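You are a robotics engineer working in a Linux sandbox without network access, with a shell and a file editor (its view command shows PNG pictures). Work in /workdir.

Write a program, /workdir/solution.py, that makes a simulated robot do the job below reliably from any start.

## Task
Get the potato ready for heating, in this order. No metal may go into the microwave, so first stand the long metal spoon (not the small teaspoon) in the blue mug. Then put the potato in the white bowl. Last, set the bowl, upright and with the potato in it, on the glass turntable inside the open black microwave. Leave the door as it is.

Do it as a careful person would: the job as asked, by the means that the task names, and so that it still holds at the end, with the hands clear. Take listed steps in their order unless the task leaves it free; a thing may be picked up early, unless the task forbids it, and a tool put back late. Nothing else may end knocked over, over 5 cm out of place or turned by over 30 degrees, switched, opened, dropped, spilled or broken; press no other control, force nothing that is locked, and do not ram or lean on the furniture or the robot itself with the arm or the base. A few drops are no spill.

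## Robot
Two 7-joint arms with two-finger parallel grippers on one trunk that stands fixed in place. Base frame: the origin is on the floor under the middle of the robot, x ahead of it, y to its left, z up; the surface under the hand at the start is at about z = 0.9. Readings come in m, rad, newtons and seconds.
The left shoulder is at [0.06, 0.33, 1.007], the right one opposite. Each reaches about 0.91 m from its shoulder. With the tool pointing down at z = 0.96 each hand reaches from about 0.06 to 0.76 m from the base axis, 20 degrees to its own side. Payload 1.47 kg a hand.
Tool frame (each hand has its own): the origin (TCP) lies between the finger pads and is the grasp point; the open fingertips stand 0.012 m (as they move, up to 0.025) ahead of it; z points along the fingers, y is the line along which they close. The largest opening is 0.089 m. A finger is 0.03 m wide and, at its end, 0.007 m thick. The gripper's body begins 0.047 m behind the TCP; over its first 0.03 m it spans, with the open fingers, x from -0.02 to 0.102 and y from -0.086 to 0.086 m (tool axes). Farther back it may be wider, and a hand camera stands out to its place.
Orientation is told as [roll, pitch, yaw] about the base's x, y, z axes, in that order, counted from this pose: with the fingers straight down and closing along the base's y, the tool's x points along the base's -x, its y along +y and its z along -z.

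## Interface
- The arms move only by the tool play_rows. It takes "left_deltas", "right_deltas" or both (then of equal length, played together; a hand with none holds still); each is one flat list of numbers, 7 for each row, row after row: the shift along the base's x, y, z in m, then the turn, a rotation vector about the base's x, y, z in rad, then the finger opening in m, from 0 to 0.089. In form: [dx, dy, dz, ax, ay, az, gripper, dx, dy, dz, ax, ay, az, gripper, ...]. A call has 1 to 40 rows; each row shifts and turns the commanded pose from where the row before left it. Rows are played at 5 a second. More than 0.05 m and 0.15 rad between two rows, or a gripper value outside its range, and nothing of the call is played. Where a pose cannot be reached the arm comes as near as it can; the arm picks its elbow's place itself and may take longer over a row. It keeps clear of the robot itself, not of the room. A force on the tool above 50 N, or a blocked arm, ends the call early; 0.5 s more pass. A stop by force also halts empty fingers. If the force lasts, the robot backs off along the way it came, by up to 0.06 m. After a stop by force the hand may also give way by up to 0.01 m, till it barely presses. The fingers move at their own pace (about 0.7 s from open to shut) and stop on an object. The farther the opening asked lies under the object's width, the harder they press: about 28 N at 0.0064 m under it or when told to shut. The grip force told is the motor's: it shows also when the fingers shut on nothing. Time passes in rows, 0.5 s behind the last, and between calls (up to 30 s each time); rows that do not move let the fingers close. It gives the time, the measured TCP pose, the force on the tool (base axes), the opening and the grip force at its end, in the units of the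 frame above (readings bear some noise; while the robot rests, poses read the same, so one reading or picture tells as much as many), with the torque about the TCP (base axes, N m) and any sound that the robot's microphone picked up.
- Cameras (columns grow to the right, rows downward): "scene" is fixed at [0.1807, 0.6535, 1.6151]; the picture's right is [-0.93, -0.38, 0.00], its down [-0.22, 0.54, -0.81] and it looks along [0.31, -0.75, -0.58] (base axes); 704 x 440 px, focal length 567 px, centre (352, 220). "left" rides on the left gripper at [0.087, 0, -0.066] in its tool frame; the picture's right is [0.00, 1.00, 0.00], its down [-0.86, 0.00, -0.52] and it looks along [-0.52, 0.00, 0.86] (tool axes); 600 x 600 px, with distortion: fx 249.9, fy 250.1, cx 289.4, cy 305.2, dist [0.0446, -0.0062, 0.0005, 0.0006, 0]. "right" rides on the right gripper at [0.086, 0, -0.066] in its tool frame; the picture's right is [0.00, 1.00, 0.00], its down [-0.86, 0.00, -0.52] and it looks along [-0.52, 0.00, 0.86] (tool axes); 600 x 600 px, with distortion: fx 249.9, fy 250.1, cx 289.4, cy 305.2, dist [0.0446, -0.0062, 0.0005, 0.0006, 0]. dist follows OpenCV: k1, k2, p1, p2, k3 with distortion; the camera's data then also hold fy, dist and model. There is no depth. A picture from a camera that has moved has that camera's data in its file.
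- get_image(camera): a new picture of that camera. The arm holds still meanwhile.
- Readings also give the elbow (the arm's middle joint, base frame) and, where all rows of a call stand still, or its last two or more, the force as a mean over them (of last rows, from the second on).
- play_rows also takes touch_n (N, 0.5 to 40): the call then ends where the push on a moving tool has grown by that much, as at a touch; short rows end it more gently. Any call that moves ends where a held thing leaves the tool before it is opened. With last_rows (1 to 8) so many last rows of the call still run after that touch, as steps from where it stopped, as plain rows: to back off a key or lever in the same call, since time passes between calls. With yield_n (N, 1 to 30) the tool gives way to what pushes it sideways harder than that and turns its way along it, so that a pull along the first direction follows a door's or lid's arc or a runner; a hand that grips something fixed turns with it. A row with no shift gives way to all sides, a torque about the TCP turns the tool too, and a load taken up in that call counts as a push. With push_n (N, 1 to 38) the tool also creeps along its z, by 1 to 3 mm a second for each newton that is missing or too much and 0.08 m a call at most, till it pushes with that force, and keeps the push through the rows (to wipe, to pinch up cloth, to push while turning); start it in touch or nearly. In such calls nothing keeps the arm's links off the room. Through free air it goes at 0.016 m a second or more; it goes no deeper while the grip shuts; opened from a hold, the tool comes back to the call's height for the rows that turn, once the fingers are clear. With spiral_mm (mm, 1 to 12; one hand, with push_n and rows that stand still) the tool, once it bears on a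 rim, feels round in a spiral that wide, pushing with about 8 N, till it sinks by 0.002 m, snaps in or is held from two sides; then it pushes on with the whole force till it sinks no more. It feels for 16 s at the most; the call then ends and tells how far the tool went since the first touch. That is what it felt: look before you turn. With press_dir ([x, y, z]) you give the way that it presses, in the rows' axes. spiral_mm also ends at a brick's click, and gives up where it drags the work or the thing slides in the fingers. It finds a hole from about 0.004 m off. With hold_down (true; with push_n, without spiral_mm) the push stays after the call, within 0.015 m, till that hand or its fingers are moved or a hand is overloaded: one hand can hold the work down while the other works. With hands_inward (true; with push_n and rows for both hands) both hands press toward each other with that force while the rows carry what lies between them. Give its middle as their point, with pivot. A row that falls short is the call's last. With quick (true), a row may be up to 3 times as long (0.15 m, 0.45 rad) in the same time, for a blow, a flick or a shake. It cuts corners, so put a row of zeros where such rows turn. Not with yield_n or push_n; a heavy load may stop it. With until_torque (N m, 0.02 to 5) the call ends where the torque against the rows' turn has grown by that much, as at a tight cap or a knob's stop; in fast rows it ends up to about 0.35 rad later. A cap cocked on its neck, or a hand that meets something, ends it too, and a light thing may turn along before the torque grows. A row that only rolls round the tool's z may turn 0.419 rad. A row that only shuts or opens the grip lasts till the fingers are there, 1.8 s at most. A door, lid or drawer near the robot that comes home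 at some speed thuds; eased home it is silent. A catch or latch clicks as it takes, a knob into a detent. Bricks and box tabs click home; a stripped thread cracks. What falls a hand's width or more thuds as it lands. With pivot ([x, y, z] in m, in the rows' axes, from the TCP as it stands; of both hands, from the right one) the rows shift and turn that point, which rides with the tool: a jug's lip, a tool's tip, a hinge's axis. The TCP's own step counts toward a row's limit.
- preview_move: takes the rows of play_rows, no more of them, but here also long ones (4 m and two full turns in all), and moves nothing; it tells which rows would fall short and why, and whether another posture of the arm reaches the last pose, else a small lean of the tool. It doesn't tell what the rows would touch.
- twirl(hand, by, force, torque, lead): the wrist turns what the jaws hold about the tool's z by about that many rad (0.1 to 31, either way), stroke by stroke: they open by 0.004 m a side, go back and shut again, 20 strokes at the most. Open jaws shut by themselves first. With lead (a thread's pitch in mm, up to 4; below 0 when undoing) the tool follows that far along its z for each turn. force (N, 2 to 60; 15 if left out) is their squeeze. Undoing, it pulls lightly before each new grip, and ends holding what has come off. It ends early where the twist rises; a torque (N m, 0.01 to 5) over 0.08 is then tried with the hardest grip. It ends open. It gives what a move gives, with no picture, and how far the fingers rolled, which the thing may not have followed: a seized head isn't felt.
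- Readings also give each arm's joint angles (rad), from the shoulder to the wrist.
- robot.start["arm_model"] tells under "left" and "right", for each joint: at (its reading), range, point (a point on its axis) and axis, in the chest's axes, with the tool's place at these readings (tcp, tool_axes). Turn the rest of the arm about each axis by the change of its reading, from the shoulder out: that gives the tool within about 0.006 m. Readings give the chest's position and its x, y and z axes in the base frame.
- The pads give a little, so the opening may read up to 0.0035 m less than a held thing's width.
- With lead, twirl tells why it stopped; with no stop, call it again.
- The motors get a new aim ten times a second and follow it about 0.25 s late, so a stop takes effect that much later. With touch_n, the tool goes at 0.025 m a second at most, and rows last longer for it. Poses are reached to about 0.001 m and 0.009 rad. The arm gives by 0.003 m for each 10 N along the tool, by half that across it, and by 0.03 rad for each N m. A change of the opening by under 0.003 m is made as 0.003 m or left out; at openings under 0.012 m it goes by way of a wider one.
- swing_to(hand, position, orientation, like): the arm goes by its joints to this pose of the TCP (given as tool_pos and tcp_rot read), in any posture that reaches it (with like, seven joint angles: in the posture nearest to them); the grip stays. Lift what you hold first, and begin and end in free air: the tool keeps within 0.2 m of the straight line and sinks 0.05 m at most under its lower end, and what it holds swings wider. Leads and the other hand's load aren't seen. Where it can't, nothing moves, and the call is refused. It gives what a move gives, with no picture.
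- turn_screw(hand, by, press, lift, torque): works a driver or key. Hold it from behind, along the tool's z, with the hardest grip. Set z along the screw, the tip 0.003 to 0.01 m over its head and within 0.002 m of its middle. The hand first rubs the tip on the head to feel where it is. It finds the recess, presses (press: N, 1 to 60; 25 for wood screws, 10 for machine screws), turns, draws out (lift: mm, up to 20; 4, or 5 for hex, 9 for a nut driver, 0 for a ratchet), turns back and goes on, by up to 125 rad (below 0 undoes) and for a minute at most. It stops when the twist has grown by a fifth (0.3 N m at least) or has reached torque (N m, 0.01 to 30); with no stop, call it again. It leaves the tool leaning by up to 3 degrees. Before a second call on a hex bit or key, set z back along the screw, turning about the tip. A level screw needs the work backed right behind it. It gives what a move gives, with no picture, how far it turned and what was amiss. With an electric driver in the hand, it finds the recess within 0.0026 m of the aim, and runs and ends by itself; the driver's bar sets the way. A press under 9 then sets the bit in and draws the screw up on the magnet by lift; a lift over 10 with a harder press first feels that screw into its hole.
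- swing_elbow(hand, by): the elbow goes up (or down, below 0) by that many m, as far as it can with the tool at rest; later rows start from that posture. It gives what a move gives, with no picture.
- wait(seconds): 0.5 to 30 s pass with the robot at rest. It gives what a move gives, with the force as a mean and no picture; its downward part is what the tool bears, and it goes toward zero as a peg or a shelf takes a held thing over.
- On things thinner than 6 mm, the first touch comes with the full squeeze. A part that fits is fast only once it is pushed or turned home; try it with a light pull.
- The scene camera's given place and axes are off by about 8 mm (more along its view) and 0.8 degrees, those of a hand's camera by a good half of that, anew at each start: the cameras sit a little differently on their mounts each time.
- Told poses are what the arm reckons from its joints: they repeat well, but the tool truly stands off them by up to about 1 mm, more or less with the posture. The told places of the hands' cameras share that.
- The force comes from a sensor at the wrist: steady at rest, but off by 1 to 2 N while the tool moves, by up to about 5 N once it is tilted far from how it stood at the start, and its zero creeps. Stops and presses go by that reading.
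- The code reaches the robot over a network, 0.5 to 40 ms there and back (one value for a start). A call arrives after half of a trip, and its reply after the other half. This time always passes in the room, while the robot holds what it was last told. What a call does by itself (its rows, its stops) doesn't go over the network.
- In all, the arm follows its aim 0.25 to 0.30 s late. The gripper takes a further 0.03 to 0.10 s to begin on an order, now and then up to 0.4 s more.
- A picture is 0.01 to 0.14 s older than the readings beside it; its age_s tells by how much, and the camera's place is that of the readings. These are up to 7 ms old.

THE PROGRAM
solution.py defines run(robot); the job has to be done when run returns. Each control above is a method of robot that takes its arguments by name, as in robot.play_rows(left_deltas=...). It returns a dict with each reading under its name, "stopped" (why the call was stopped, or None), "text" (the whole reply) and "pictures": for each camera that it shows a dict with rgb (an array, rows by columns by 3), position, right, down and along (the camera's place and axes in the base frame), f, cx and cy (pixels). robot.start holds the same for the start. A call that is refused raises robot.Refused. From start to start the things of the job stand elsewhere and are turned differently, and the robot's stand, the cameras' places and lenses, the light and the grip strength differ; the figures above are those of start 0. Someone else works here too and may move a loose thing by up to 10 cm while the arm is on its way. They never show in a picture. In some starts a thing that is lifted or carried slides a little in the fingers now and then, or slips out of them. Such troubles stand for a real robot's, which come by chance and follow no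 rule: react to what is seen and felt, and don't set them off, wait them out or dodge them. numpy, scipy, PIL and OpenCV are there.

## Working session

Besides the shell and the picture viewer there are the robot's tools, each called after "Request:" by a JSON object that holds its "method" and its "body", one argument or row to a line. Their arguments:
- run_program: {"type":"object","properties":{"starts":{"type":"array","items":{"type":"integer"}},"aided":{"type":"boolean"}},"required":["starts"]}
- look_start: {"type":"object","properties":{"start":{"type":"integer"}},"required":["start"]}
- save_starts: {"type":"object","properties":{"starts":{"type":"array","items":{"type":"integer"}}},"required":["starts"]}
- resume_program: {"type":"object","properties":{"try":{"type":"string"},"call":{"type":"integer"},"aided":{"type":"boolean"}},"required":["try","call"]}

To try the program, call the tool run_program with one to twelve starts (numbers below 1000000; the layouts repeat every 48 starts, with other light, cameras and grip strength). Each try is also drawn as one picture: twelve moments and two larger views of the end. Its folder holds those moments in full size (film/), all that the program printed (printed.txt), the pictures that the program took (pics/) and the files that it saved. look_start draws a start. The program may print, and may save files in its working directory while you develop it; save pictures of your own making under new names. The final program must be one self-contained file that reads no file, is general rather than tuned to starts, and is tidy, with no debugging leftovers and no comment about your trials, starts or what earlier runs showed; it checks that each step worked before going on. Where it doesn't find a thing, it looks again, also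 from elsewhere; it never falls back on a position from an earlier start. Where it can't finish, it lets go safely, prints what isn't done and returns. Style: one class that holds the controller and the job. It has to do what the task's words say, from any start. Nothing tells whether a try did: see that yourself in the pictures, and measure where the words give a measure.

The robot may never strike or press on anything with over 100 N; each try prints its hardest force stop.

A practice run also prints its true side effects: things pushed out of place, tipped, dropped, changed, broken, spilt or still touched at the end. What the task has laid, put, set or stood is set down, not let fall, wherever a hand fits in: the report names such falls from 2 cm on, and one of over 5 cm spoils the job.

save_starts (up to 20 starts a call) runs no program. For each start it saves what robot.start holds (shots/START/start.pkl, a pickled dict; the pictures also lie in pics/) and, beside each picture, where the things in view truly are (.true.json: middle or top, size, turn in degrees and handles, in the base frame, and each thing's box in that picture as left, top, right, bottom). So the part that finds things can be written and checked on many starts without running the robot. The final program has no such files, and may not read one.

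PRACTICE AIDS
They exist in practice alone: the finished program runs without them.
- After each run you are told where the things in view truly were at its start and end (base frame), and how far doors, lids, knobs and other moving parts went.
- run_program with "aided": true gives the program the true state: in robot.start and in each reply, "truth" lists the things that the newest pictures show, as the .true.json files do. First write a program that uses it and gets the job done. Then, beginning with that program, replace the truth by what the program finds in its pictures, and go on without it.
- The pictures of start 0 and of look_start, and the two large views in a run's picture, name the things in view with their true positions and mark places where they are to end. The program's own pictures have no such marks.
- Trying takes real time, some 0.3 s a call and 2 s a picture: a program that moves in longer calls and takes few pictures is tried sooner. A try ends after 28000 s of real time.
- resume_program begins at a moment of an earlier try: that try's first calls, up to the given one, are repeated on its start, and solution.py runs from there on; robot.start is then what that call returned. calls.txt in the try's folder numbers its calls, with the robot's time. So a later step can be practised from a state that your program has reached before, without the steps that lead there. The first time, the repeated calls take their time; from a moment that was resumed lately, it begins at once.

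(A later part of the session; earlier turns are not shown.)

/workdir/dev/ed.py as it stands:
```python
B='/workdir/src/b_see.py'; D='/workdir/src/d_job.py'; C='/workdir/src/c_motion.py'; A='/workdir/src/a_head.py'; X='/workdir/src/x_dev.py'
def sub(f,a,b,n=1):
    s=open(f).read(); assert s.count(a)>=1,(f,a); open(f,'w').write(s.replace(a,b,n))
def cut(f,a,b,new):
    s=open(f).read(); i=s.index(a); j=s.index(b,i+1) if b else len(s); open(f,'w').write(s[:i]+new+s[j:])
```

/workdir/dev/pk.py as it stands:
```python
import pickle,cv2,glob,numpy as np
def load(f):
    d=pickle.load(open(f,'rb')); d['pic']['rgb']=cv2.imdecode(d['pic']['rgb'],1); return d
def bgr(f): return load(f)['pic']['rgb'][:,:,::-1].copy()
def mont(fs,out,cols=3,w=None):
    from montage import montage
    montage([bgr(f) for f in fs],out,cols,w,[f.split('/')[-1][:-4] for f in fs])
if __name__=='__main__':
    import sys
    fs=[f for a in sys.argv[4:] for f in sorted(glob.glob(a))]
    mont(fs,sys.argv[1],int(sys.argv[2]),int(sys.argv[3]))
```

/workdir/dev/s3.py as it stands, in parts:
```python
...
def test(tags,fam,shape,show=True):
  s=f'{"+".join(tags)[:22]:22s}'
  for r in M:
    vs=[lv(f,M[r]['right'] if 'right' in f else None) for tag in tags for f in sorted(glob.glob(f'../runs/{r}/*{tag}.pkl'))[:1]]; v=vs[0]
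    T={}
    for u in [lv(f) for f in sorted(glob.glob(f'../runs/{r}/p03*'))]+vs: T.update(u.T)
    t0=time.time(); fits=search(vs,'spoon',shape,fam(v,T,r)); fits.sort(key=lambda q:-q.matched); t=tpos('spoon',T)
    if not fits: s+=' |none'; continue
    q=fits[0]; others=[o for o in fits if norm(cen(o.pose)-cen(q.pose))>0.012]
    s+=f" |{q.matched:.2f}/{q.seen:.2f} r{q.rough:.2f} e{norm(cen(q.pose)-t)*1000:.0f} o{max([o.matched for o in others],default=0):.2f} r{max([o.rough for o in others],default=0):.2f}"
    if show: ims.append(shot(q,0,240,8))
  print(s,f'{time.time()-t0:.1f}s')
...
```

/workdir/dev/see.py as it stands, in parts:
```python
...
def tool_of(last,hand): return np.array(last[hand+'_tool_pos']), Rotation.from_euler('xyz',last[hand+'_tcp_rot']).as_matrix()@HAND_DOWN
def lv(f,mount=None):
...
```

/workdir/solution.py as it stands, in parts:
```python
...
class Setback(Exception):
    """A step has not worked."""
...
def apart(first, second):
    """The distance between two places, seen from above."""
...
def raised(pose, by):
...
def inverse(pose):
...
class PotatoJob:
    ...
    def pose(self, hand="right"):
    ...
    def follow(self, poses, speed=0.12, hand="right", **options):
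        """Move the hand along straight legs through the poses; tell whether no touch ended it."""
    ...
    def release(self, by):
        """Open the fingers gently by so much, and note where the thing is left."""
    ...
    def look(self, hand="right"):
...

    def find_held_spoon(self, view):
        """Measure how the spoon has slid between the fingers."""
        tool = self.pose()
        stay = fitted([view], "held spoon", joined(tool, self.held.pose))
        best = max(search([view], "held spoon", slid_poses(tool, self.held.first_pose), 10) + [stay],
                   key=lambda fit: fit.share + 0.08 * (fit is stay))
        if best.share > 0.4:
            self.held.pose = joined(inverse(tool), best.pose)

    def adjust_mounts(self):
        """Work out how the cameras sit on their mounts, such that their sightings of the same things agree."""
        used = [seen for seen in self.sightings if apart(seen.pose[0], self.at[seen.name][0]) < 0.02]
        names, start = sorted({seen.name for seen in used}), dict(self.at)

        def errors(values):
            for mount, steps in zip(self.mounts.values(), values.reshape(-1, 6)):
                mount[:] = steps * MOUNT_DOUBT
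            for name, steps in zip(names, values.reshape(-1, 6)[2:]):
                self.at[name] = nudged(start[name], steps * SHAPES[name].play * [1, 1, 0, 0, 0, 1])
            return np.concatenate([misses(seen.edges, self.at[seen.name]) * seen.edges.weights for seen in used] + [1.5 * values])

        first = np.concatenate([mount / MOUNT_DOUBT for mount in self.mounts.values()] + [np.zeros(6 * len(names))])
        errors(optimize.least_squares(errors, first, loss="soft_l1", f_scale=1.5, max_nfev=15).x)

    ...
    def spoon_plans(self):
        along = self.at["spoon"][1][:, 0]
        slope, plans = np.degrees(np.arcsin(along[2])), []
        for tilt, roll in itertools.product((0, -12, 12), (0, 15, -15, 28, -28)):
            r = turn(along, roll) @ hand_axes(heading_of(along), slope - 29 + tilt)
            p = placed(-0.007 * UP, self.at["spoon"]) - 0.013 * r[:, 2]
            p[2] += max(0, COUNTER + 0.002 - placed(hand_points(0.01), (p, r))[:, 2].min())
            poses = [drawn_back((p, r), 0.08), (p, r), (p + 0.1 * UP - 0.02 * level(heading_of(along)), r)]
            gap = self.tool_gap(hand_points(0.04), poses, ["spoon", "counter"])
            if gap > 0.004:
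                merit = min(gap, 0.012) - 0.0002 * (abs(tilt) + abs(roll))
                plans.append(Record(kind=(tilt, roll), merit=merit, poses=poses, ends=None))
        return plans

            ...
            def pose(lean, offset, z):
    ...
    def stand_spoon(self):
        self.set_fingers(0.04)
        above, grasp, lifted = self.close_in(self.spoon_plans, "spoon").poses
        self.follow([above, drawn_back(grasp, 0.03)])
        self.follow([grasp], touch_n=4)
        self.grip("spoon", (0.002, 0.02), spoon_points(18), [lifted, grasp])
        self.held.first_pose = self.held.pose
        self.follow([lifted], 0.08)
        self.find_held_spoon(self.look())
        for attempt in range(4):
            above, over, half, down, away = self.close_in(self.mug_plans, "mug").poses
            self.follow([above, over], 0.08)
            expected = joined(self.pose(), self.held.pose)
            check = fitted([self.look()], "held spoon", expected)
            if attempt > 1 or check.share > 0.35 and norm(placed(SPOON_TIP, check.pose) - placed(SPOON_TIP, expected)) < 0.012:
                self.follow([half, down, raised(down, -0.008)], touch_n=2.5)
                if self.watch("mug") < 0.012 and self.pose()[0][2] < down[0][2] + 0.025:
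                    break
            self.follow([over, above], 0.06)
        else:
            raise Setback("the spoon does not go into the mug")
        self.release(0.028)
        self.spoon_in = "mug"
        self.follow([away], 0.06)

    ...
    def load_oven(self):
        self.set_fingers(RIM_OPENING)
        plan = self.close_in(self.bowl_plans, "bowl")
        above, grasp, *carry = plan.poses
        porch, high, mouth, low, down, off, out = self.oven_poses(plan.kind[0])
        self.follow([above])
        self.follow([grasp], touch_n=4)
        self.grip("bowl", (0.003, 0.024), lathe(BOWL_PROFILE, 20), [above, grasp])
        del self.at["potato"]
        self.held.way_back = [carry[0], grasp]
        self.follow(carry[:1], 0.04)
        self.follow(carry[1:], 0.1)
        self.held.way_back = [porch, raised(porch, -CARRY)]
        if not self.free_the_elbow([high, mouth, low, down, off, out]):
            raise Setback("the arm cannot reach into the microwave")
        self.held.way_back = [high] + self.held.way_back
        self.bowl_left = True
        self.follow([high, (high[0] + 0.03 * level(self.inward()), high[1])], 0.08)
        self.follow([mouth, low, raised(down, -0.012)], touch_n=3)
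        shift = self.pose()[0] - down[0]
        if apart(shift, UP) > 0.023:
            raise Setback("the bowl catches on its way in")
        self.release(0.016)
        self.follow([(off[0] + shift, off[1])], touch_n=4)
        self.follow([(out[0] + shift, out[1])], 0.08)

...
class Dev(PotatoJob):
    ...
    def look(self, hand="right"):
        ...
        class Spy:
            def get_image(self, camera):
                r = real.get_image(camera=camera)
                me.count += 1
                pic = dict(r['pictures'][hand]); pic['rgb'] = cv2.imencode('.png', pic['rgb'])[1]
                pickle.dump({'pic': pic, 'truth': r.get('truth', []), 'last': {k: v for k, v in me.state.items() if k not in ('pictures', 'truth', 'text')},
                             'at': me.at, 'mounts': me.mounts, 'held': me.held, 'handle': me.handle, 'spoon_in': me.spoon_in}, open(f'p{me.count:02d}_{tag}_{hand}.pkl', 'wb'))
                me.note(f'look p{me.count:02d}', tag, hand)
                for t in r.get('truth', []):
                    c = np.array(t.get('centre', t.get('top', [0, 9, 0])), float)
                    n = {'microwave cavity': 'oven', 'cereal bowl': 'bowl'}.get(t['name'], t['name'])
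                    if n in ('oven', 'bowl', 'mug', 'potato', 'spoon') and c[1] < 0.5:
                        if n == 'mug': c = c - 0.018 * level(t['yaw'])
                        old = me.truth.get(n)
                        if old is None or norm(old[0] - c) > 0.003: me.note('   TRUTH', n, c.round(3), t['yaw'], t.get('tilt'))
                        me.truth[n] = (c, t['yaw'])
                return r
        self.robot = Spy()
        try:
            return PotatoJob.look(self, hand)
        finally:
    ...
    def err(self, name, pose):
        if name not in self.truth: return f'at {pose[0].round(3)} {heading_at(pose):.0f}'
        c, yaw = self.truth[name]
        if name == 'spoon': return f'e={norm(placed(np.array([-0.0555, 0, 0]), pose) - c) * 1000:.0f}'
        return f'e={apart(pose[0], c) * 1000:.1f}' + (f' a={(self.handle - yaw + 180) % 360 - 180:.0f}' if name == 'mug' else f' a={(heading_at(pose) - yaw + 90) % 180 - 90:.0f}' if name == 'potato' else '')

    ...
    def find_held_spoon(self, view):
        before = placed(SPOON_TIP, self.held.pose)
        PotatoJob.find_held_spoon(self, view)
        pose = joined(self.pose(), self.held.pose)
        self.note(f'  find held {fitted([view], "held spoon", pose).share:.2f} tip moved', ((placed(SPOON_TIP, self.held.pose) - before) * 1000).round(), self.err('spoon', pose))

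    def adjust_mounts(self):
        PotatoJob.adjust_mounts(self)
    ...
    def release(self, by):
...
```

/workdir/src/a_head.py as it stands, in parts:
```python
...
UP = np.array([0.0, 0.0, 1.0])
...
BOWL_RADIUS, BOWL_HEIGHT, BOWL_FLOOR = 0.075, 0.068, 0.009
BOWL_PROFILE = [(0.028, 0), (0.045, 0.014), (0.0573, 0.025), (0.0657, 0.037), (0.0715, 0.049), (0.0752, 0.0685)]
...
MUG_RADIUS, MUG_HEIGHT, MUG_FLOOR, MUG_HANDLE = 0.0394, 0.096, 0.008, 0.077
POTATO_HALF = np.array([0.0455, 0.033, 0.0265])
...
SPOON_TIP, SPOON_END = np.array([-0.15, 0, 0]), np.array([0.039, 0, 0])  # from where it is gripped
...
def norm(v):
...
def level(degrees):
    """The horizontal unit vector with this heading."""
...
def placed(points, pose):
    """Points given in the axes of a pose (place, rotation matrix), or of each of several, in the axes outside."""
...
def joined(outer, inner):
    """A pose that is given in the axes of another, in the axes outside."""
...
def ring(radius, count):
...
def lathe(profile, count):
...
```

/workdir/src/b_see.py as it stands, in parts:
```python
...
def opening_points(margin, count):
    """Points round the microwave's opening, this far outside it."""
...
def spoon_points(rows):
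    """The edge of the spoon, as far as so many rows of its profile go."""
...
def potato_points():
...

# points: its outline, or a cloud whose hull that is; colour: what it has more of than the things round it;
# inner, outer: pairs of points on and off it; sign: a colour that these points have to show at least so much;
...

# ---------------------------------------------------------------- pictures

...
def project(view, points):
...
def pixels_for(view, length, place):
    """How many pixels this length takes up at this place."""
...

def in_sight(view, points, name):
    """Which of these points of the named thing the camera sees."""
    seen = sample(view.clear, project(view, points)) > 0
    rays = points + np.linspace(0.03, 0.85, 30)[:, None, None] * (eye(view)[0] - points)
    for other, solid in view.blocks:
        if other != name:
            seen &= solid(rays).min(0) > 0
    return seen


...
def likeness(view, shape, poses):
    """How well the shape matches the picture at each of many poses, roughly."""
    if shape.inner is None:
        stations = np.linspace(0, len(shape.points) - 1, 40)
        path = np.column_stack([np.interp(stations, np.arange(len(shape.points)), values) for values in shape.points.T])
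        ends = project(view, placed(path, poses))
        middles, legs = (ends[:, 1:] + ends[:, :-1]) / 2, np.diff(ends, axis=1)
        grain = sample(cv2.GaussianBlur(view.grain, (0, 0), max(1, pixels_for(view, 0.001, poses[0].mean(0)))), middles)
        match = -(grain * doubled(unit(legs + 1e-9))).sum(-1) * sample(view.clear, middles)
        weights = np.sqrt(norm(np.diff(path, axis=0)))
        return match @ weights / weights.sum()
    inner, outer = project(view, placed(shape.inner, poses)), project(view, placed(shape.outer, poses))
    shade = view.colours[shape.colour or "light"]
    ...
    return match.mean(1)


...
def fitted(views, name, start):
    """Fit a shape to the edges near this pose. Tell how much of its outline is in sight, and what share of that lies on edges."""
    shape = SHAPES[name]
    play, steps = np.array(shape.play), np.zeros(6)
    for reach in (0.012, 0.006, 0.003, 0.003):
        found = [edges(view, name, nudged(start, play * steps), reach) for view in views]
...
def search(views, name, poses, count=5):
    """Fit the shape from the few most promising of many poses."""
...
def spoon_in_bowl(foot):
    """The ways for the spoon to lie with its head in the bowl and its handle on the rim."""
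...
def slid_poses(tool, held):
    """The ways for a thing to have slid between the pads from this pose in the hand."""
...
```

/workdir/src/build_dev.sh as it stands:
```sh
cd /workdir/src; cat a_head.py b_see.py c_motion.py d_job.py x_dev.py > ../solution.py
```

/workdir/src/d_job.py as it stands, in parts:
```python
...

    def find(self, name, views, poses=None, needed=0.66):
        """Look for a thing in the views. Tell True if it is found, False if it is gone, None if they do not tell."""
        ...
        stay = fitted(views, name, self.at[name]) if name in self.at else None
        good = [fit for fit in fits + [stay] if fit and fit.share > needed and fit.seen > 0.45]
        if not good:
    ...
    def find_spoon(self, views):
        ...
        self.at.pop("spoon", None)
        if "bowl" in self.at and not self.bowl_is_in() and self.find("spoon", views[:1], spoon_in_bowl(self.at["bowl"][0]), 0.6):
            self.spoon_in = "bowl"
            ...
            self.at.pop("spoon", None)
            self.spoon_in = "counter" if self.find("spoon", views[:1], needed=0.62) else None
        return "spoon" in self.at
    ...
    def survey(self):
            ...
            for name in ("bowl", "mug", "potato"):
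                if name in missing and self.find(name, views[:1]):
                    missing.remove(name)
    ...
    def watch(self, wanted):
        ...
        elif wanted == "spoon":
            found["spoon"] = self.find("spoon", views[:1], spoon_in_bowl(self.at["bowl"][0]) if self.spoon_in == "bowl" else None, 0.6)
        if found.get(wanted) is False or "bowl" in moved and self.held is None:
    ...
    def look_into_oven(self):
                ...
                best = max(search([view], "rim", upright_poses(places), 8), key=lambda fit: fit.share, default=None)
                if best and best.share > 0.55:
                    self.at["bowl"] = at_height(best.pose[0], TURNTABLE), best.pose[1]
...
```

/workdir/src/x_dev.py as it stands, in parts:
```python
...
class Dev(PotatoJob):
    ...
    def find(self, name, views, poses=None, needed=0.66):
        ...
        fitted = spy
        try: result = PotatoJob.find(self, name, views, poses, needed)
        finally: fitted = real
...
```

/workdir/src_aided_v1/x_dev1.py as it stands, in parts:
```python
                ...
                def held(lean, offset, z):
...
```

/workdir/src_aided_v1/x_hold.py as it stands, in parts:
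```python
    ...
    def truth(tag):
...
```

```bash
cd /workdir/dev && python3 - <<'E'
from ed import *
cut(B,'# points: its outline','# ---------------------------------------------------------------- pictures','''def shape_of(points, play, slack, needed, convex=True, colour=None, sides=None, sign=None):
    """What a thing is known by.

    points: a cloud whose hull is its outline or, if it is not convex, that outline;
    play: how far a fit may shift and turn it, in its own axes;
    slack: how far its edges may lie off the outline;
    needed: the share of the outline that has to lie on edges;
    colour: what it has more of than the things round it;
    sides: pairs of points, the first on it and the second off it;
    sign: a colour, and points on it that have to show so much of that.
    """
    return Record(points=points, play=np.array(play), slack=slack, needed=needed, convex=convex, colour=colour, sides=sides, sign=sign)


SHAPES = {
    "oven": shape_of(opening_points(0, 1), (0.02, 0.02, 0.01, 0.01, 0.002, 0.1), 0.002, 0.66, colour="light",
                     sides=(opening_points(-0.011, 10), opening_points(0.011, 10))),
    "bowl": shape_of(lathe(BOWL_PROFILE, 48), (0.02, 0.02, 0, 0, 0, 0), 0.0015, 0.62, colour="white",
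                     sides=(ring(0.067, 32) + BOWL_HEIGHT * UP, ring(0.084, 32) + BOWL_HEIGHT * UP)),
    "rim": shape_of(ring(0.0745, 48) + BOWL_HEIGHT * UP, (0.02, 0.02, 0.001, 0, 0, 0), 0.0015, 0.55),
    "mug": shape_of(lathe([(0.0375, 0.003), (MUG_RADIUS, MUG_HEIGHT)], 36), (0.02, 0.02, 0, 0, 0, 0), 0.0015, 0.56,
                    sides=(ring(0.034, 24) + MUG_HEIGHT * UP, ring(0.047, 24) + MUG_HEIGHT * UP),
                    sign=("blue", lathe([(0.039, 0.02), (0.039, 0.07), (0.055, 0.07)], 32), 0.02)),
    "potato": shape_of(potato_points(), (0.02, 0.02, 0, 0, 0, 0.5), 0.004, 0.66, colour="yellow",
                       sides=(ring(0.7, 20) * POTATO_HALF, ring(1.35, 20) * POTATO_HALF),
                       sign=("yellow", lathe([(0.01, 0.015), (0.02, 0.01)], 12), 0.25)),
    "spoon": shape_of(spoon_points(18), (0.006, 0.006, 0.002, 0.1, 0.03, 0.06), 0.0012, 0.55, convex=False),
    "held spoon": shape_of(spoon_points(11), (0.008, 0.002, 0.008, 0.08, 0.1, 0.03), 0.0006, 0.4, convex=False),
}


''')
sub(B,'if shape.inner is None:','if shape.sides is None:')
sub(B,'inner, outer = project(view, placed(shape.inner, poses)), project(view, placed(shape.outer, poses))','inner, outer = (project(view, placed(side, poses)) for side in shape.sides)')
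sub(B,'play, steps = np.array(shape.play), np.zeros(6)','play, steps = shape.play, np.zeros(6)')
sub(B,'''def in_sight(''','''def blank_out(view, loop, width):
    """Make the view blind to the edges along this loop of points."""
    band = np.zeros(view.clear.shape, np.uint8)
    cv2.polylines(band, [np.clip(project(view, loop), -3000, 3000).round().astype(np.int32)], True, 1,
                  int(2 + pixels_for(view, width, loop.mean(0))))
    view.grain[band > 0] = 0


def in_sight(''')
sub(D,'def find(self, name, views, poses=None, needed=0.66):','def find(self, name, views, poses=None):')
sub(D,'fit.share > needed and fit.seen > 0.45]','fit.share > SHAPES[name].needed and fit.seen > 0.55]')
sub(D,'spoon_in_bowl(self.at["bowl"][0]), 0.6):','spoon_in_bowl(self.at["bowl"][0])):')
sub(D,'views[:1], needed=0.62)','views[:1])')
sub(D,'else None, 0.6)','else None)')
sub(D,'best.share > 0.55:','best.share > SHAPES["rim"].needed:')
sub(X,'poses=None, needed=0.66):','poses=None):'); sub(X,'views, poses, needed)','views, poses)')
E
cat > t_held.py <<'E'
from see import *
def held_fit(v,d,mode):
    h=d['held']; tool=v.tool
    if mode>0: blank_out(v,d['at']['mug'][0]+ring(MUG_RADIUS-0.0015,36)+MUG_HEIGHT*UP,0.008)
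    stay=fitted([v],'held spoon',joined(tool,h.pose)); fits=search([v],'held spoon',slid_poses(tool,h.first_pose),10)+[stay]
    tip=placed(SPOON_TIP,joined(tool,h.pose))
    return max(fits,key=lambda f:f.share+0.08*(f is stay) if mode<2 else f.share-min(0.15,5*norm(placed(SPOON_TIP,f.pose)-tip))),stay
rows=[]
for f in sorted(glob.glob('../runs/01[789]*/p*_right.pkl')):
    d=pk.load(f); h=d['held']
    if not h or h.name!='spoon' or any(k in f for k in ('018_start5/','018_start8/','018_start13/')): continue
    v=lv(f,d['mounts']['right'])
    if 'spoon' not in v.T or v.T['spoon']['centre'][2]<1.01: continue
    c=np.array(v.T['spoon']['centre']); r=[]
    for mode in (0,1,2):
        b,stay=held_fit(v,d,mode); r+=[b.share,norm(placed(np.array([-0.0555,0,0]),b.pose)-c)*1000]
    rows.append(r)
    if max(r[1::2])>6: print(v.name,np.round(r,2))
rows=np.array(rows); print(len(rows),np.percentile(rows,[0,10,50,90,100],axis=0).round(2))
E
python3 t_held.py
```

```text
start10 p09_watch_right [0.56 5.48 0.56 5.48 0.58 6.23]
start10 p11_standspoon_right [ 0.46  4.32  0.5  47.64  0.46  5.12]
start11 p09_watch_right [ 0.48  2.65  0.48  2.65  0.49 12.82]
start14 p08_standspoon_right [0.79 3.73 0.79 3.73 0.79 7.66]
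start16 p09_watch_right [ 0.7  51.26  0.38 13.81  0.44 17.75]
start16 p14_watch_right [ 0.63  9.78  0.45 14.58  0.46  3.21]
start16 p16_standspoon_right [0.6  9.88 0.58 9.57 0.58 9.57]
start22 p09_watch_right [ 0.69 41.27  0.56  4.7   0.56  4.7 ]
start22 p13_watch_right [0.58 5.64 0.51 6.9  0.51 6.9 ]
start22 p15_standspoon_right [ 0.63 54.94  0.41 19.86  0.41 19.86]
start24 p11_standspoon_right [ 0.49 47.05  0.47 19.16  0.47 19.16]
start24 p12_watch_right [ 0.69  3.41  0.35 11.79  0.41  8.49]
start24 p14_standspoon_right [ 0.37 13.1   0.39 12.69  0.43  6.86]
start24 p17_standspoon_right [ 0.41 12.97  0.4  12.98  0.39  6.14]
58 [[ 0.37  0.43  0.35  0.43  0.39  0.43]
 [ 0.49  0.87  0.44  0.8   0.45  0.72]
 [ 0.67  2.13  0.66  2.19  0.66  2.46]
 [ 0.79 10.81  0.79 12.78  0.8   7.91]
 [ 0.84 54.94  0.84 47.64  0.84 19.86]]
```

```bash
cd /workdir/dev && cat > t_slide.py <<'E'
from see import *
def true_axis(t):
    s=t['tilt'] if t['tilt']<=90 else 180-t['tilt']
    return -(np.cos(np.radians(s))*level(t['yaw'])-np.sin(np.radians(s))*UP)
if __name__=='__main__':
  for r in sorted(glob.glob('../runs/01[89]*')):
    out=[]
    for f in sorted(glob.glob(r+'/p*_right.pkl')):
        d=pickle.load(open(f,'rb')); h=d['held']
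        if not h or h.name!='spoon': continue
        t=[t for t in d['truth'] if t['name']=='spoon']
        if not t or t[0]['centre'][2]<1.01: continue
        t=t[0]; F=joined(tool_of(d['last'],'right'),h.first_pose)
        a=true_axis(t)@F[1]; c=(np.array(t['centre'])-F[0])@F[1]; g=c+0.0555*a
        out.append('%.0f°(%.0f,%.0f,%.0f)'%(np.degrees(np.arctan2(a[2],a[0])),*(g*1000)))
    print(r.split('start')[-1],*out[:4])
E
python3 t_slide.py
```

```text
10 3°(0,1,1) 4°(-1,-0,-1) 4°(-1,0,-0)
11 4°(-1,-1,2) 4°(0,-5,3) 5°(0,-4,4)
13 7°(-1,0,5) 7°(0,1,5) 4°(1,-1,1) 3°(1,-0,0)
14 14°(-1,0,0) 15°(-0,-0,-0) 15°(-0,-0,-0) 14°(-1,-1,-0)
2 5°(-1,0,4) 9°(-1,0,0) 9°(-2,1,1)
5 9°(-1,-0,6) 10°(-2,-1,5) 5°(0,0,6) 5°(0,1,4)
7 3°(-1,-0,2) 4°(-2,-0,2) 3°(-2,0,1)
8 5°(-2,-1,5) 5°(-2,0,5) 5°(-2,-1,4) 8°(-1,0,5)
16 27°(-7,1,-18) 27°(-8,1,-19) 26°(-8,1,-18) 26°(-3,1,-18)
18 4°(-2,0,2) 3°(-2,0,2) 3°(-2,1,2)
19 4°(-0,-1,1) 4°(-1,-1,2) 3°(-1,-1,1)
20 4°(-1,-1,2) 4°(-1,0,2) 4°(-1,-0,2)
21 5°(-1,1,4) 9°(-3,0,3) 9°(-2,0,2)
22 18°(-7,1,-18) 20°(-7,-4,-17) 18°(-6,0,-19) 20°(-7,-3,-17)
23 7°(-2,-0,7) 7°(-2,-0,7) 7°(-1,-0,6)
24 21°(-6,1,-9) 25°(-6,1,-10) 25°(-7,-0,-9) 25°(-6,1,-9)
25 4°(-1,-0,2) 4°(-2,-0,2) 4°(-1,0,2)
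26 3°(1,-1,2) 3°(-0,-1,2) 3°(1,-0,2)
```

```bash
cd /workdir && for d in runs/017* runs/018* runs/019*; do echo ${d#runs/01?_start} $(grep -E "gripped|release" $d/log.txt | tail -6 | python3 -c "
import sys,re
for l in sys.stdin:
    m=re.search(r'(gripped|release) (\w+) p=\[.*?, .*?, (.*?)\] F=\[.*?, .*?, (.*?)\] o=(.*)',l); print(m.group(1)[0]+m.group(2)[0],'%.0f'%(float(m.group(3))*1000-900),'o%.1f'%(float(m.group(5))*1000), 'F'+m.group(4) if m.group(1)[0]+m.group(2)[0]=='rb' else '',end=' | ')
"); done
```

```text
0 gs 94 o12.1 | rs 148 o12.1 | gp 34 o66.0 | rp 42 o66.0 | gb 50 o13.9 | rb 126 o15.1 F-4.9 |
10 gs 94 o12.0 | rs 139 o12.0 | gp 35 o65.9 | rp 43 o65.9 | gb 52 o15.3 | rb 113 o14.8 F-1.8 |
11 gs 94 o12.0 | rs 152 o12.0 | gp 34 o66.0 | rp 43 o66.0 | gb 50 o13.9 | rb 115 o13.9 F-2.2 |
13 gs 87 o11.9 | rs 138 o11.9 | gp 35 o65.9 | rp 43 o65.9 | gb 51 o15.1 | rb 115 o15.1 F-3.5 |
14 gs 93 o11.9 | rs 141 o11.9 | gp 35 o66.0 | rp 43 o66.0 | gb 52 o15.0 | rb 114 o15.0 F-3.0 |
2 gs 91 o12.0 | rs 148 o12.0 | gp 34 o66.0 | rp 45 o65.3 | gb 52 o15.2 | rb 114 o14.8 F-2.0 |
5 gs 87 o12.0 | rs 84 o12.0 | gs 86 o12.0 | rs 82 o12.0 | gs 87 o12.0 | rs 83 o12.0 |
7 gs 93 o12.0 | rs 145 o12.0 | gp 34 o66.0 | rp 46 o66.0 | gb 51 o14.9 | rb 113 o13.9 F-4.0 |
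8 gs 92 o12.0 | rs 83 o12.0 | gs 87 o12.0 | gp 35 o65.9 | rp 46 o65.5 |
16 gs 94 o12.0 | rs 161 o11.6 | gp 35 o66.8 | rp 47 o66.0 | gb 51 o14.9 | rb 125 o15.6 F-5.5 |
18 gs 94 o12.0 | rs 147 o12.0 | gp 34 o65.9 | rp 42 o65.9 | gb 50 o14.1 | rb 114 o14.1 F-2.6 |
19 gs 94 o11.9 | rs 144 o11.9 | gp 37 o64.1 | rp 47 o64.1 | gb 52 o14.8 | rb 114 o14.8 F-2.2 |
20 gs 94 o12.0 | rs 147 o12.0 | gp 35 o66.0 | rp 43 o66.0 | gb 52 o14.8 | rb 114 o14.8 F-1.5 |
21 gs 92 o12.0 | rs 141 o12.0 | gp 34 o66.0 | rp 44 o66.0 | gb 49 o14.0 | rb 113 o14.0 F-2.2 |
22 gs 95 o11.9 | rs 170 o11.9 | gp 34 o67.3 | rp 45 o67.3 | gb 50 o15.0 | rb 114 o15.0 F-2.3 |
23 gs 90 o11.9 | rs 136 o11.9 | gp 34 o65.9 | rp 42 o65.9 | gb 51 o15.1 | rb 113 o14.8 F-1.5 |
24 gs 92 o12.0 | rs 161 o12.0 | gp 35 o65.1 | rp 44 o65.1 | gb 52 o14.7 | rb 115 o14.7 F-2.8 |
25 gs 94 o12.1 | rs 138 o12.1 | gp 34 o66.3 | rp 44 o66.3 | gb 51 o14.9 | rb 114 o14.9 F-3.1 |
26 gs 94 o11.9 | rs 146 o11.9 | gp 35 o66.5 | rp 45 o66.5 | gb 51 o14.7 | rb 114 o14.7 F-2.4 |
```

```bash
cd /workdir/dev && python3 - <<'E'
from ed import *
cut(D,'    def find_held_spoon','    def adjust_mounts','''    def find_held_spoon(self, view):
        """Measure how the spoon lies between the fingers; tell how far its tip is from where it was thought to be."""
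        blank_out(view, self.at["mug"][0] + ring(MUG_RADIUS - 0.0015, 36) + MUG_HEIGHT * UP, 0.008)
        tool = self.pose()
        thought = joined(tool, self.held.pose)

        def shift(fit):
            return norm(placed(SPOON_TIP, fit.pose) - placed(SPOON_TIP, thought))

        fits = search([view], "held spoon", slid_poses(tool, self.held.first_pose), 10) + [fitted([view], "held spoon", thought)]
        best = max(fits, key=lambda fit: fit.share - min(0.15, 5 * shift(fit)))
        if best.share < SHAPES["held spoon"].needed:
            return np.inf
        self.held.pose = joined(inverse(tool), best.pose)
        return shift(best)

''')
sub(D,'''            expected = joined(self.pose(), self.held.pose)
            check = fitted([self.look()], "held spoon", expected)
            if attempt > 1 or check.share > 0.35 and norm(placed(SPOON_TIP, check.pose) - placed(SPOON_TIP, expected)) < 0.012:
''','''            if attempt > 1 or self.find_held_spoon(self.look()) < 0.015:
''')
sub(B,'0.0006, 0.4, convex','0.0006, 0.36, convex')
sub(D,'slope - 29 + tilt','slope - 33 + tilt'); sub(D,'self.at["spoon"]) - 0.013 * r[:, 2]','self.at["spoon"]) - 0.005 * r[:, 2]')
sub(D,'''        self.follow([mouth, low, raised(down, -0.012)], touch_n=3)
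        shift = self.pose()[0] - down[0]
        if apart(shift, UP) > 0.023:
            raise Setback("the bowl catches on its way in")
        self.release(0.016)
''','''        load = self.state["right_force"][2]
        self.follow([mouth, low, raised(down, -0.012)], touch_n=3)
        if apart(self.pose()[0], down[0]) > 0.023:
            raise Setback("the bowl catches on its way in")
        for _ in range(10):
            if self.state["right_force"][2] < load + 1.2:
                self.follow([raised(self.pose(), -0.0015)])
        shift = self.pose()[0] - down[0]
        self.release(0.016)
''')
sub(X,'''        PotatoJob.find_held_spoon(self, view)
        pose''','''        result = PotatoJob.find_held_spoon(self, view)
        pose''')
sub(X,'''self.err('spoon', pose))

    def adjust''','''self.err('tip', pose))
        return result

    def adjust''')
sub(X,'''                        me.truth[n] = (c, t['yaw'])
''','''                        me.truth[n] = (c, t['yaw'])
                        if n == 'spoon':
                            s = np.radians(90 - abs(90 - t['tilt']))
                            me.truth['tip'] = (c + 0.0945 * (np.cos(s) * level(t['yaw']) - np.sin(s) * UP), 0)
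''')
sub(X,'''        if name == 'spoon': return''','''        if name == 'tip': return f'e={apart(placed(SPOON_TIP, pose), c) * 1000:.0f}'
        if name == 'spoon': return''')
E
cd ..; sh src/build_dev.sh; python3 -c "exec(open('solution.py').read().split('# ------------------------------------------------------------ dev')[0])"
cat >> dev/sum.py <<'E'
    for n in ('mug','potato','bowl'):
        T=[(float(l.split()[0]),np.array(l.split('[')[1].split(']')[0].split(),float)) for l in L if 'TRUTH '+n in l]
        g=min([float(l.split()[0]) for l in L if 'grip '+n in l],default=1e9)
        for (t0,a),(t1,b) in zip(T,T[1:]):
            if t1<g: print('      MOVED',n,t1,a,b)
    print('      ',*[m.group(1)[0]+m.group(2)[0]+'%.0f'%(float(m.group(3))*1000-900)+('F'+m.group(4) if m.group(2)=='bowl' else '') for l in L for m in [re.search(r'(gripped|release) (\w+) p=\[.*?, .*?, (.*?)\] F=\[.*?, .*?, (.*?)\]',l)] if m],'tipmoved',*['%.0f'%np.linalg.norm(np.array(l.split('[')[1].split(']')[0].split(),float)) for l in L if 'find held' in l])
E
```

```text
(no output)
```

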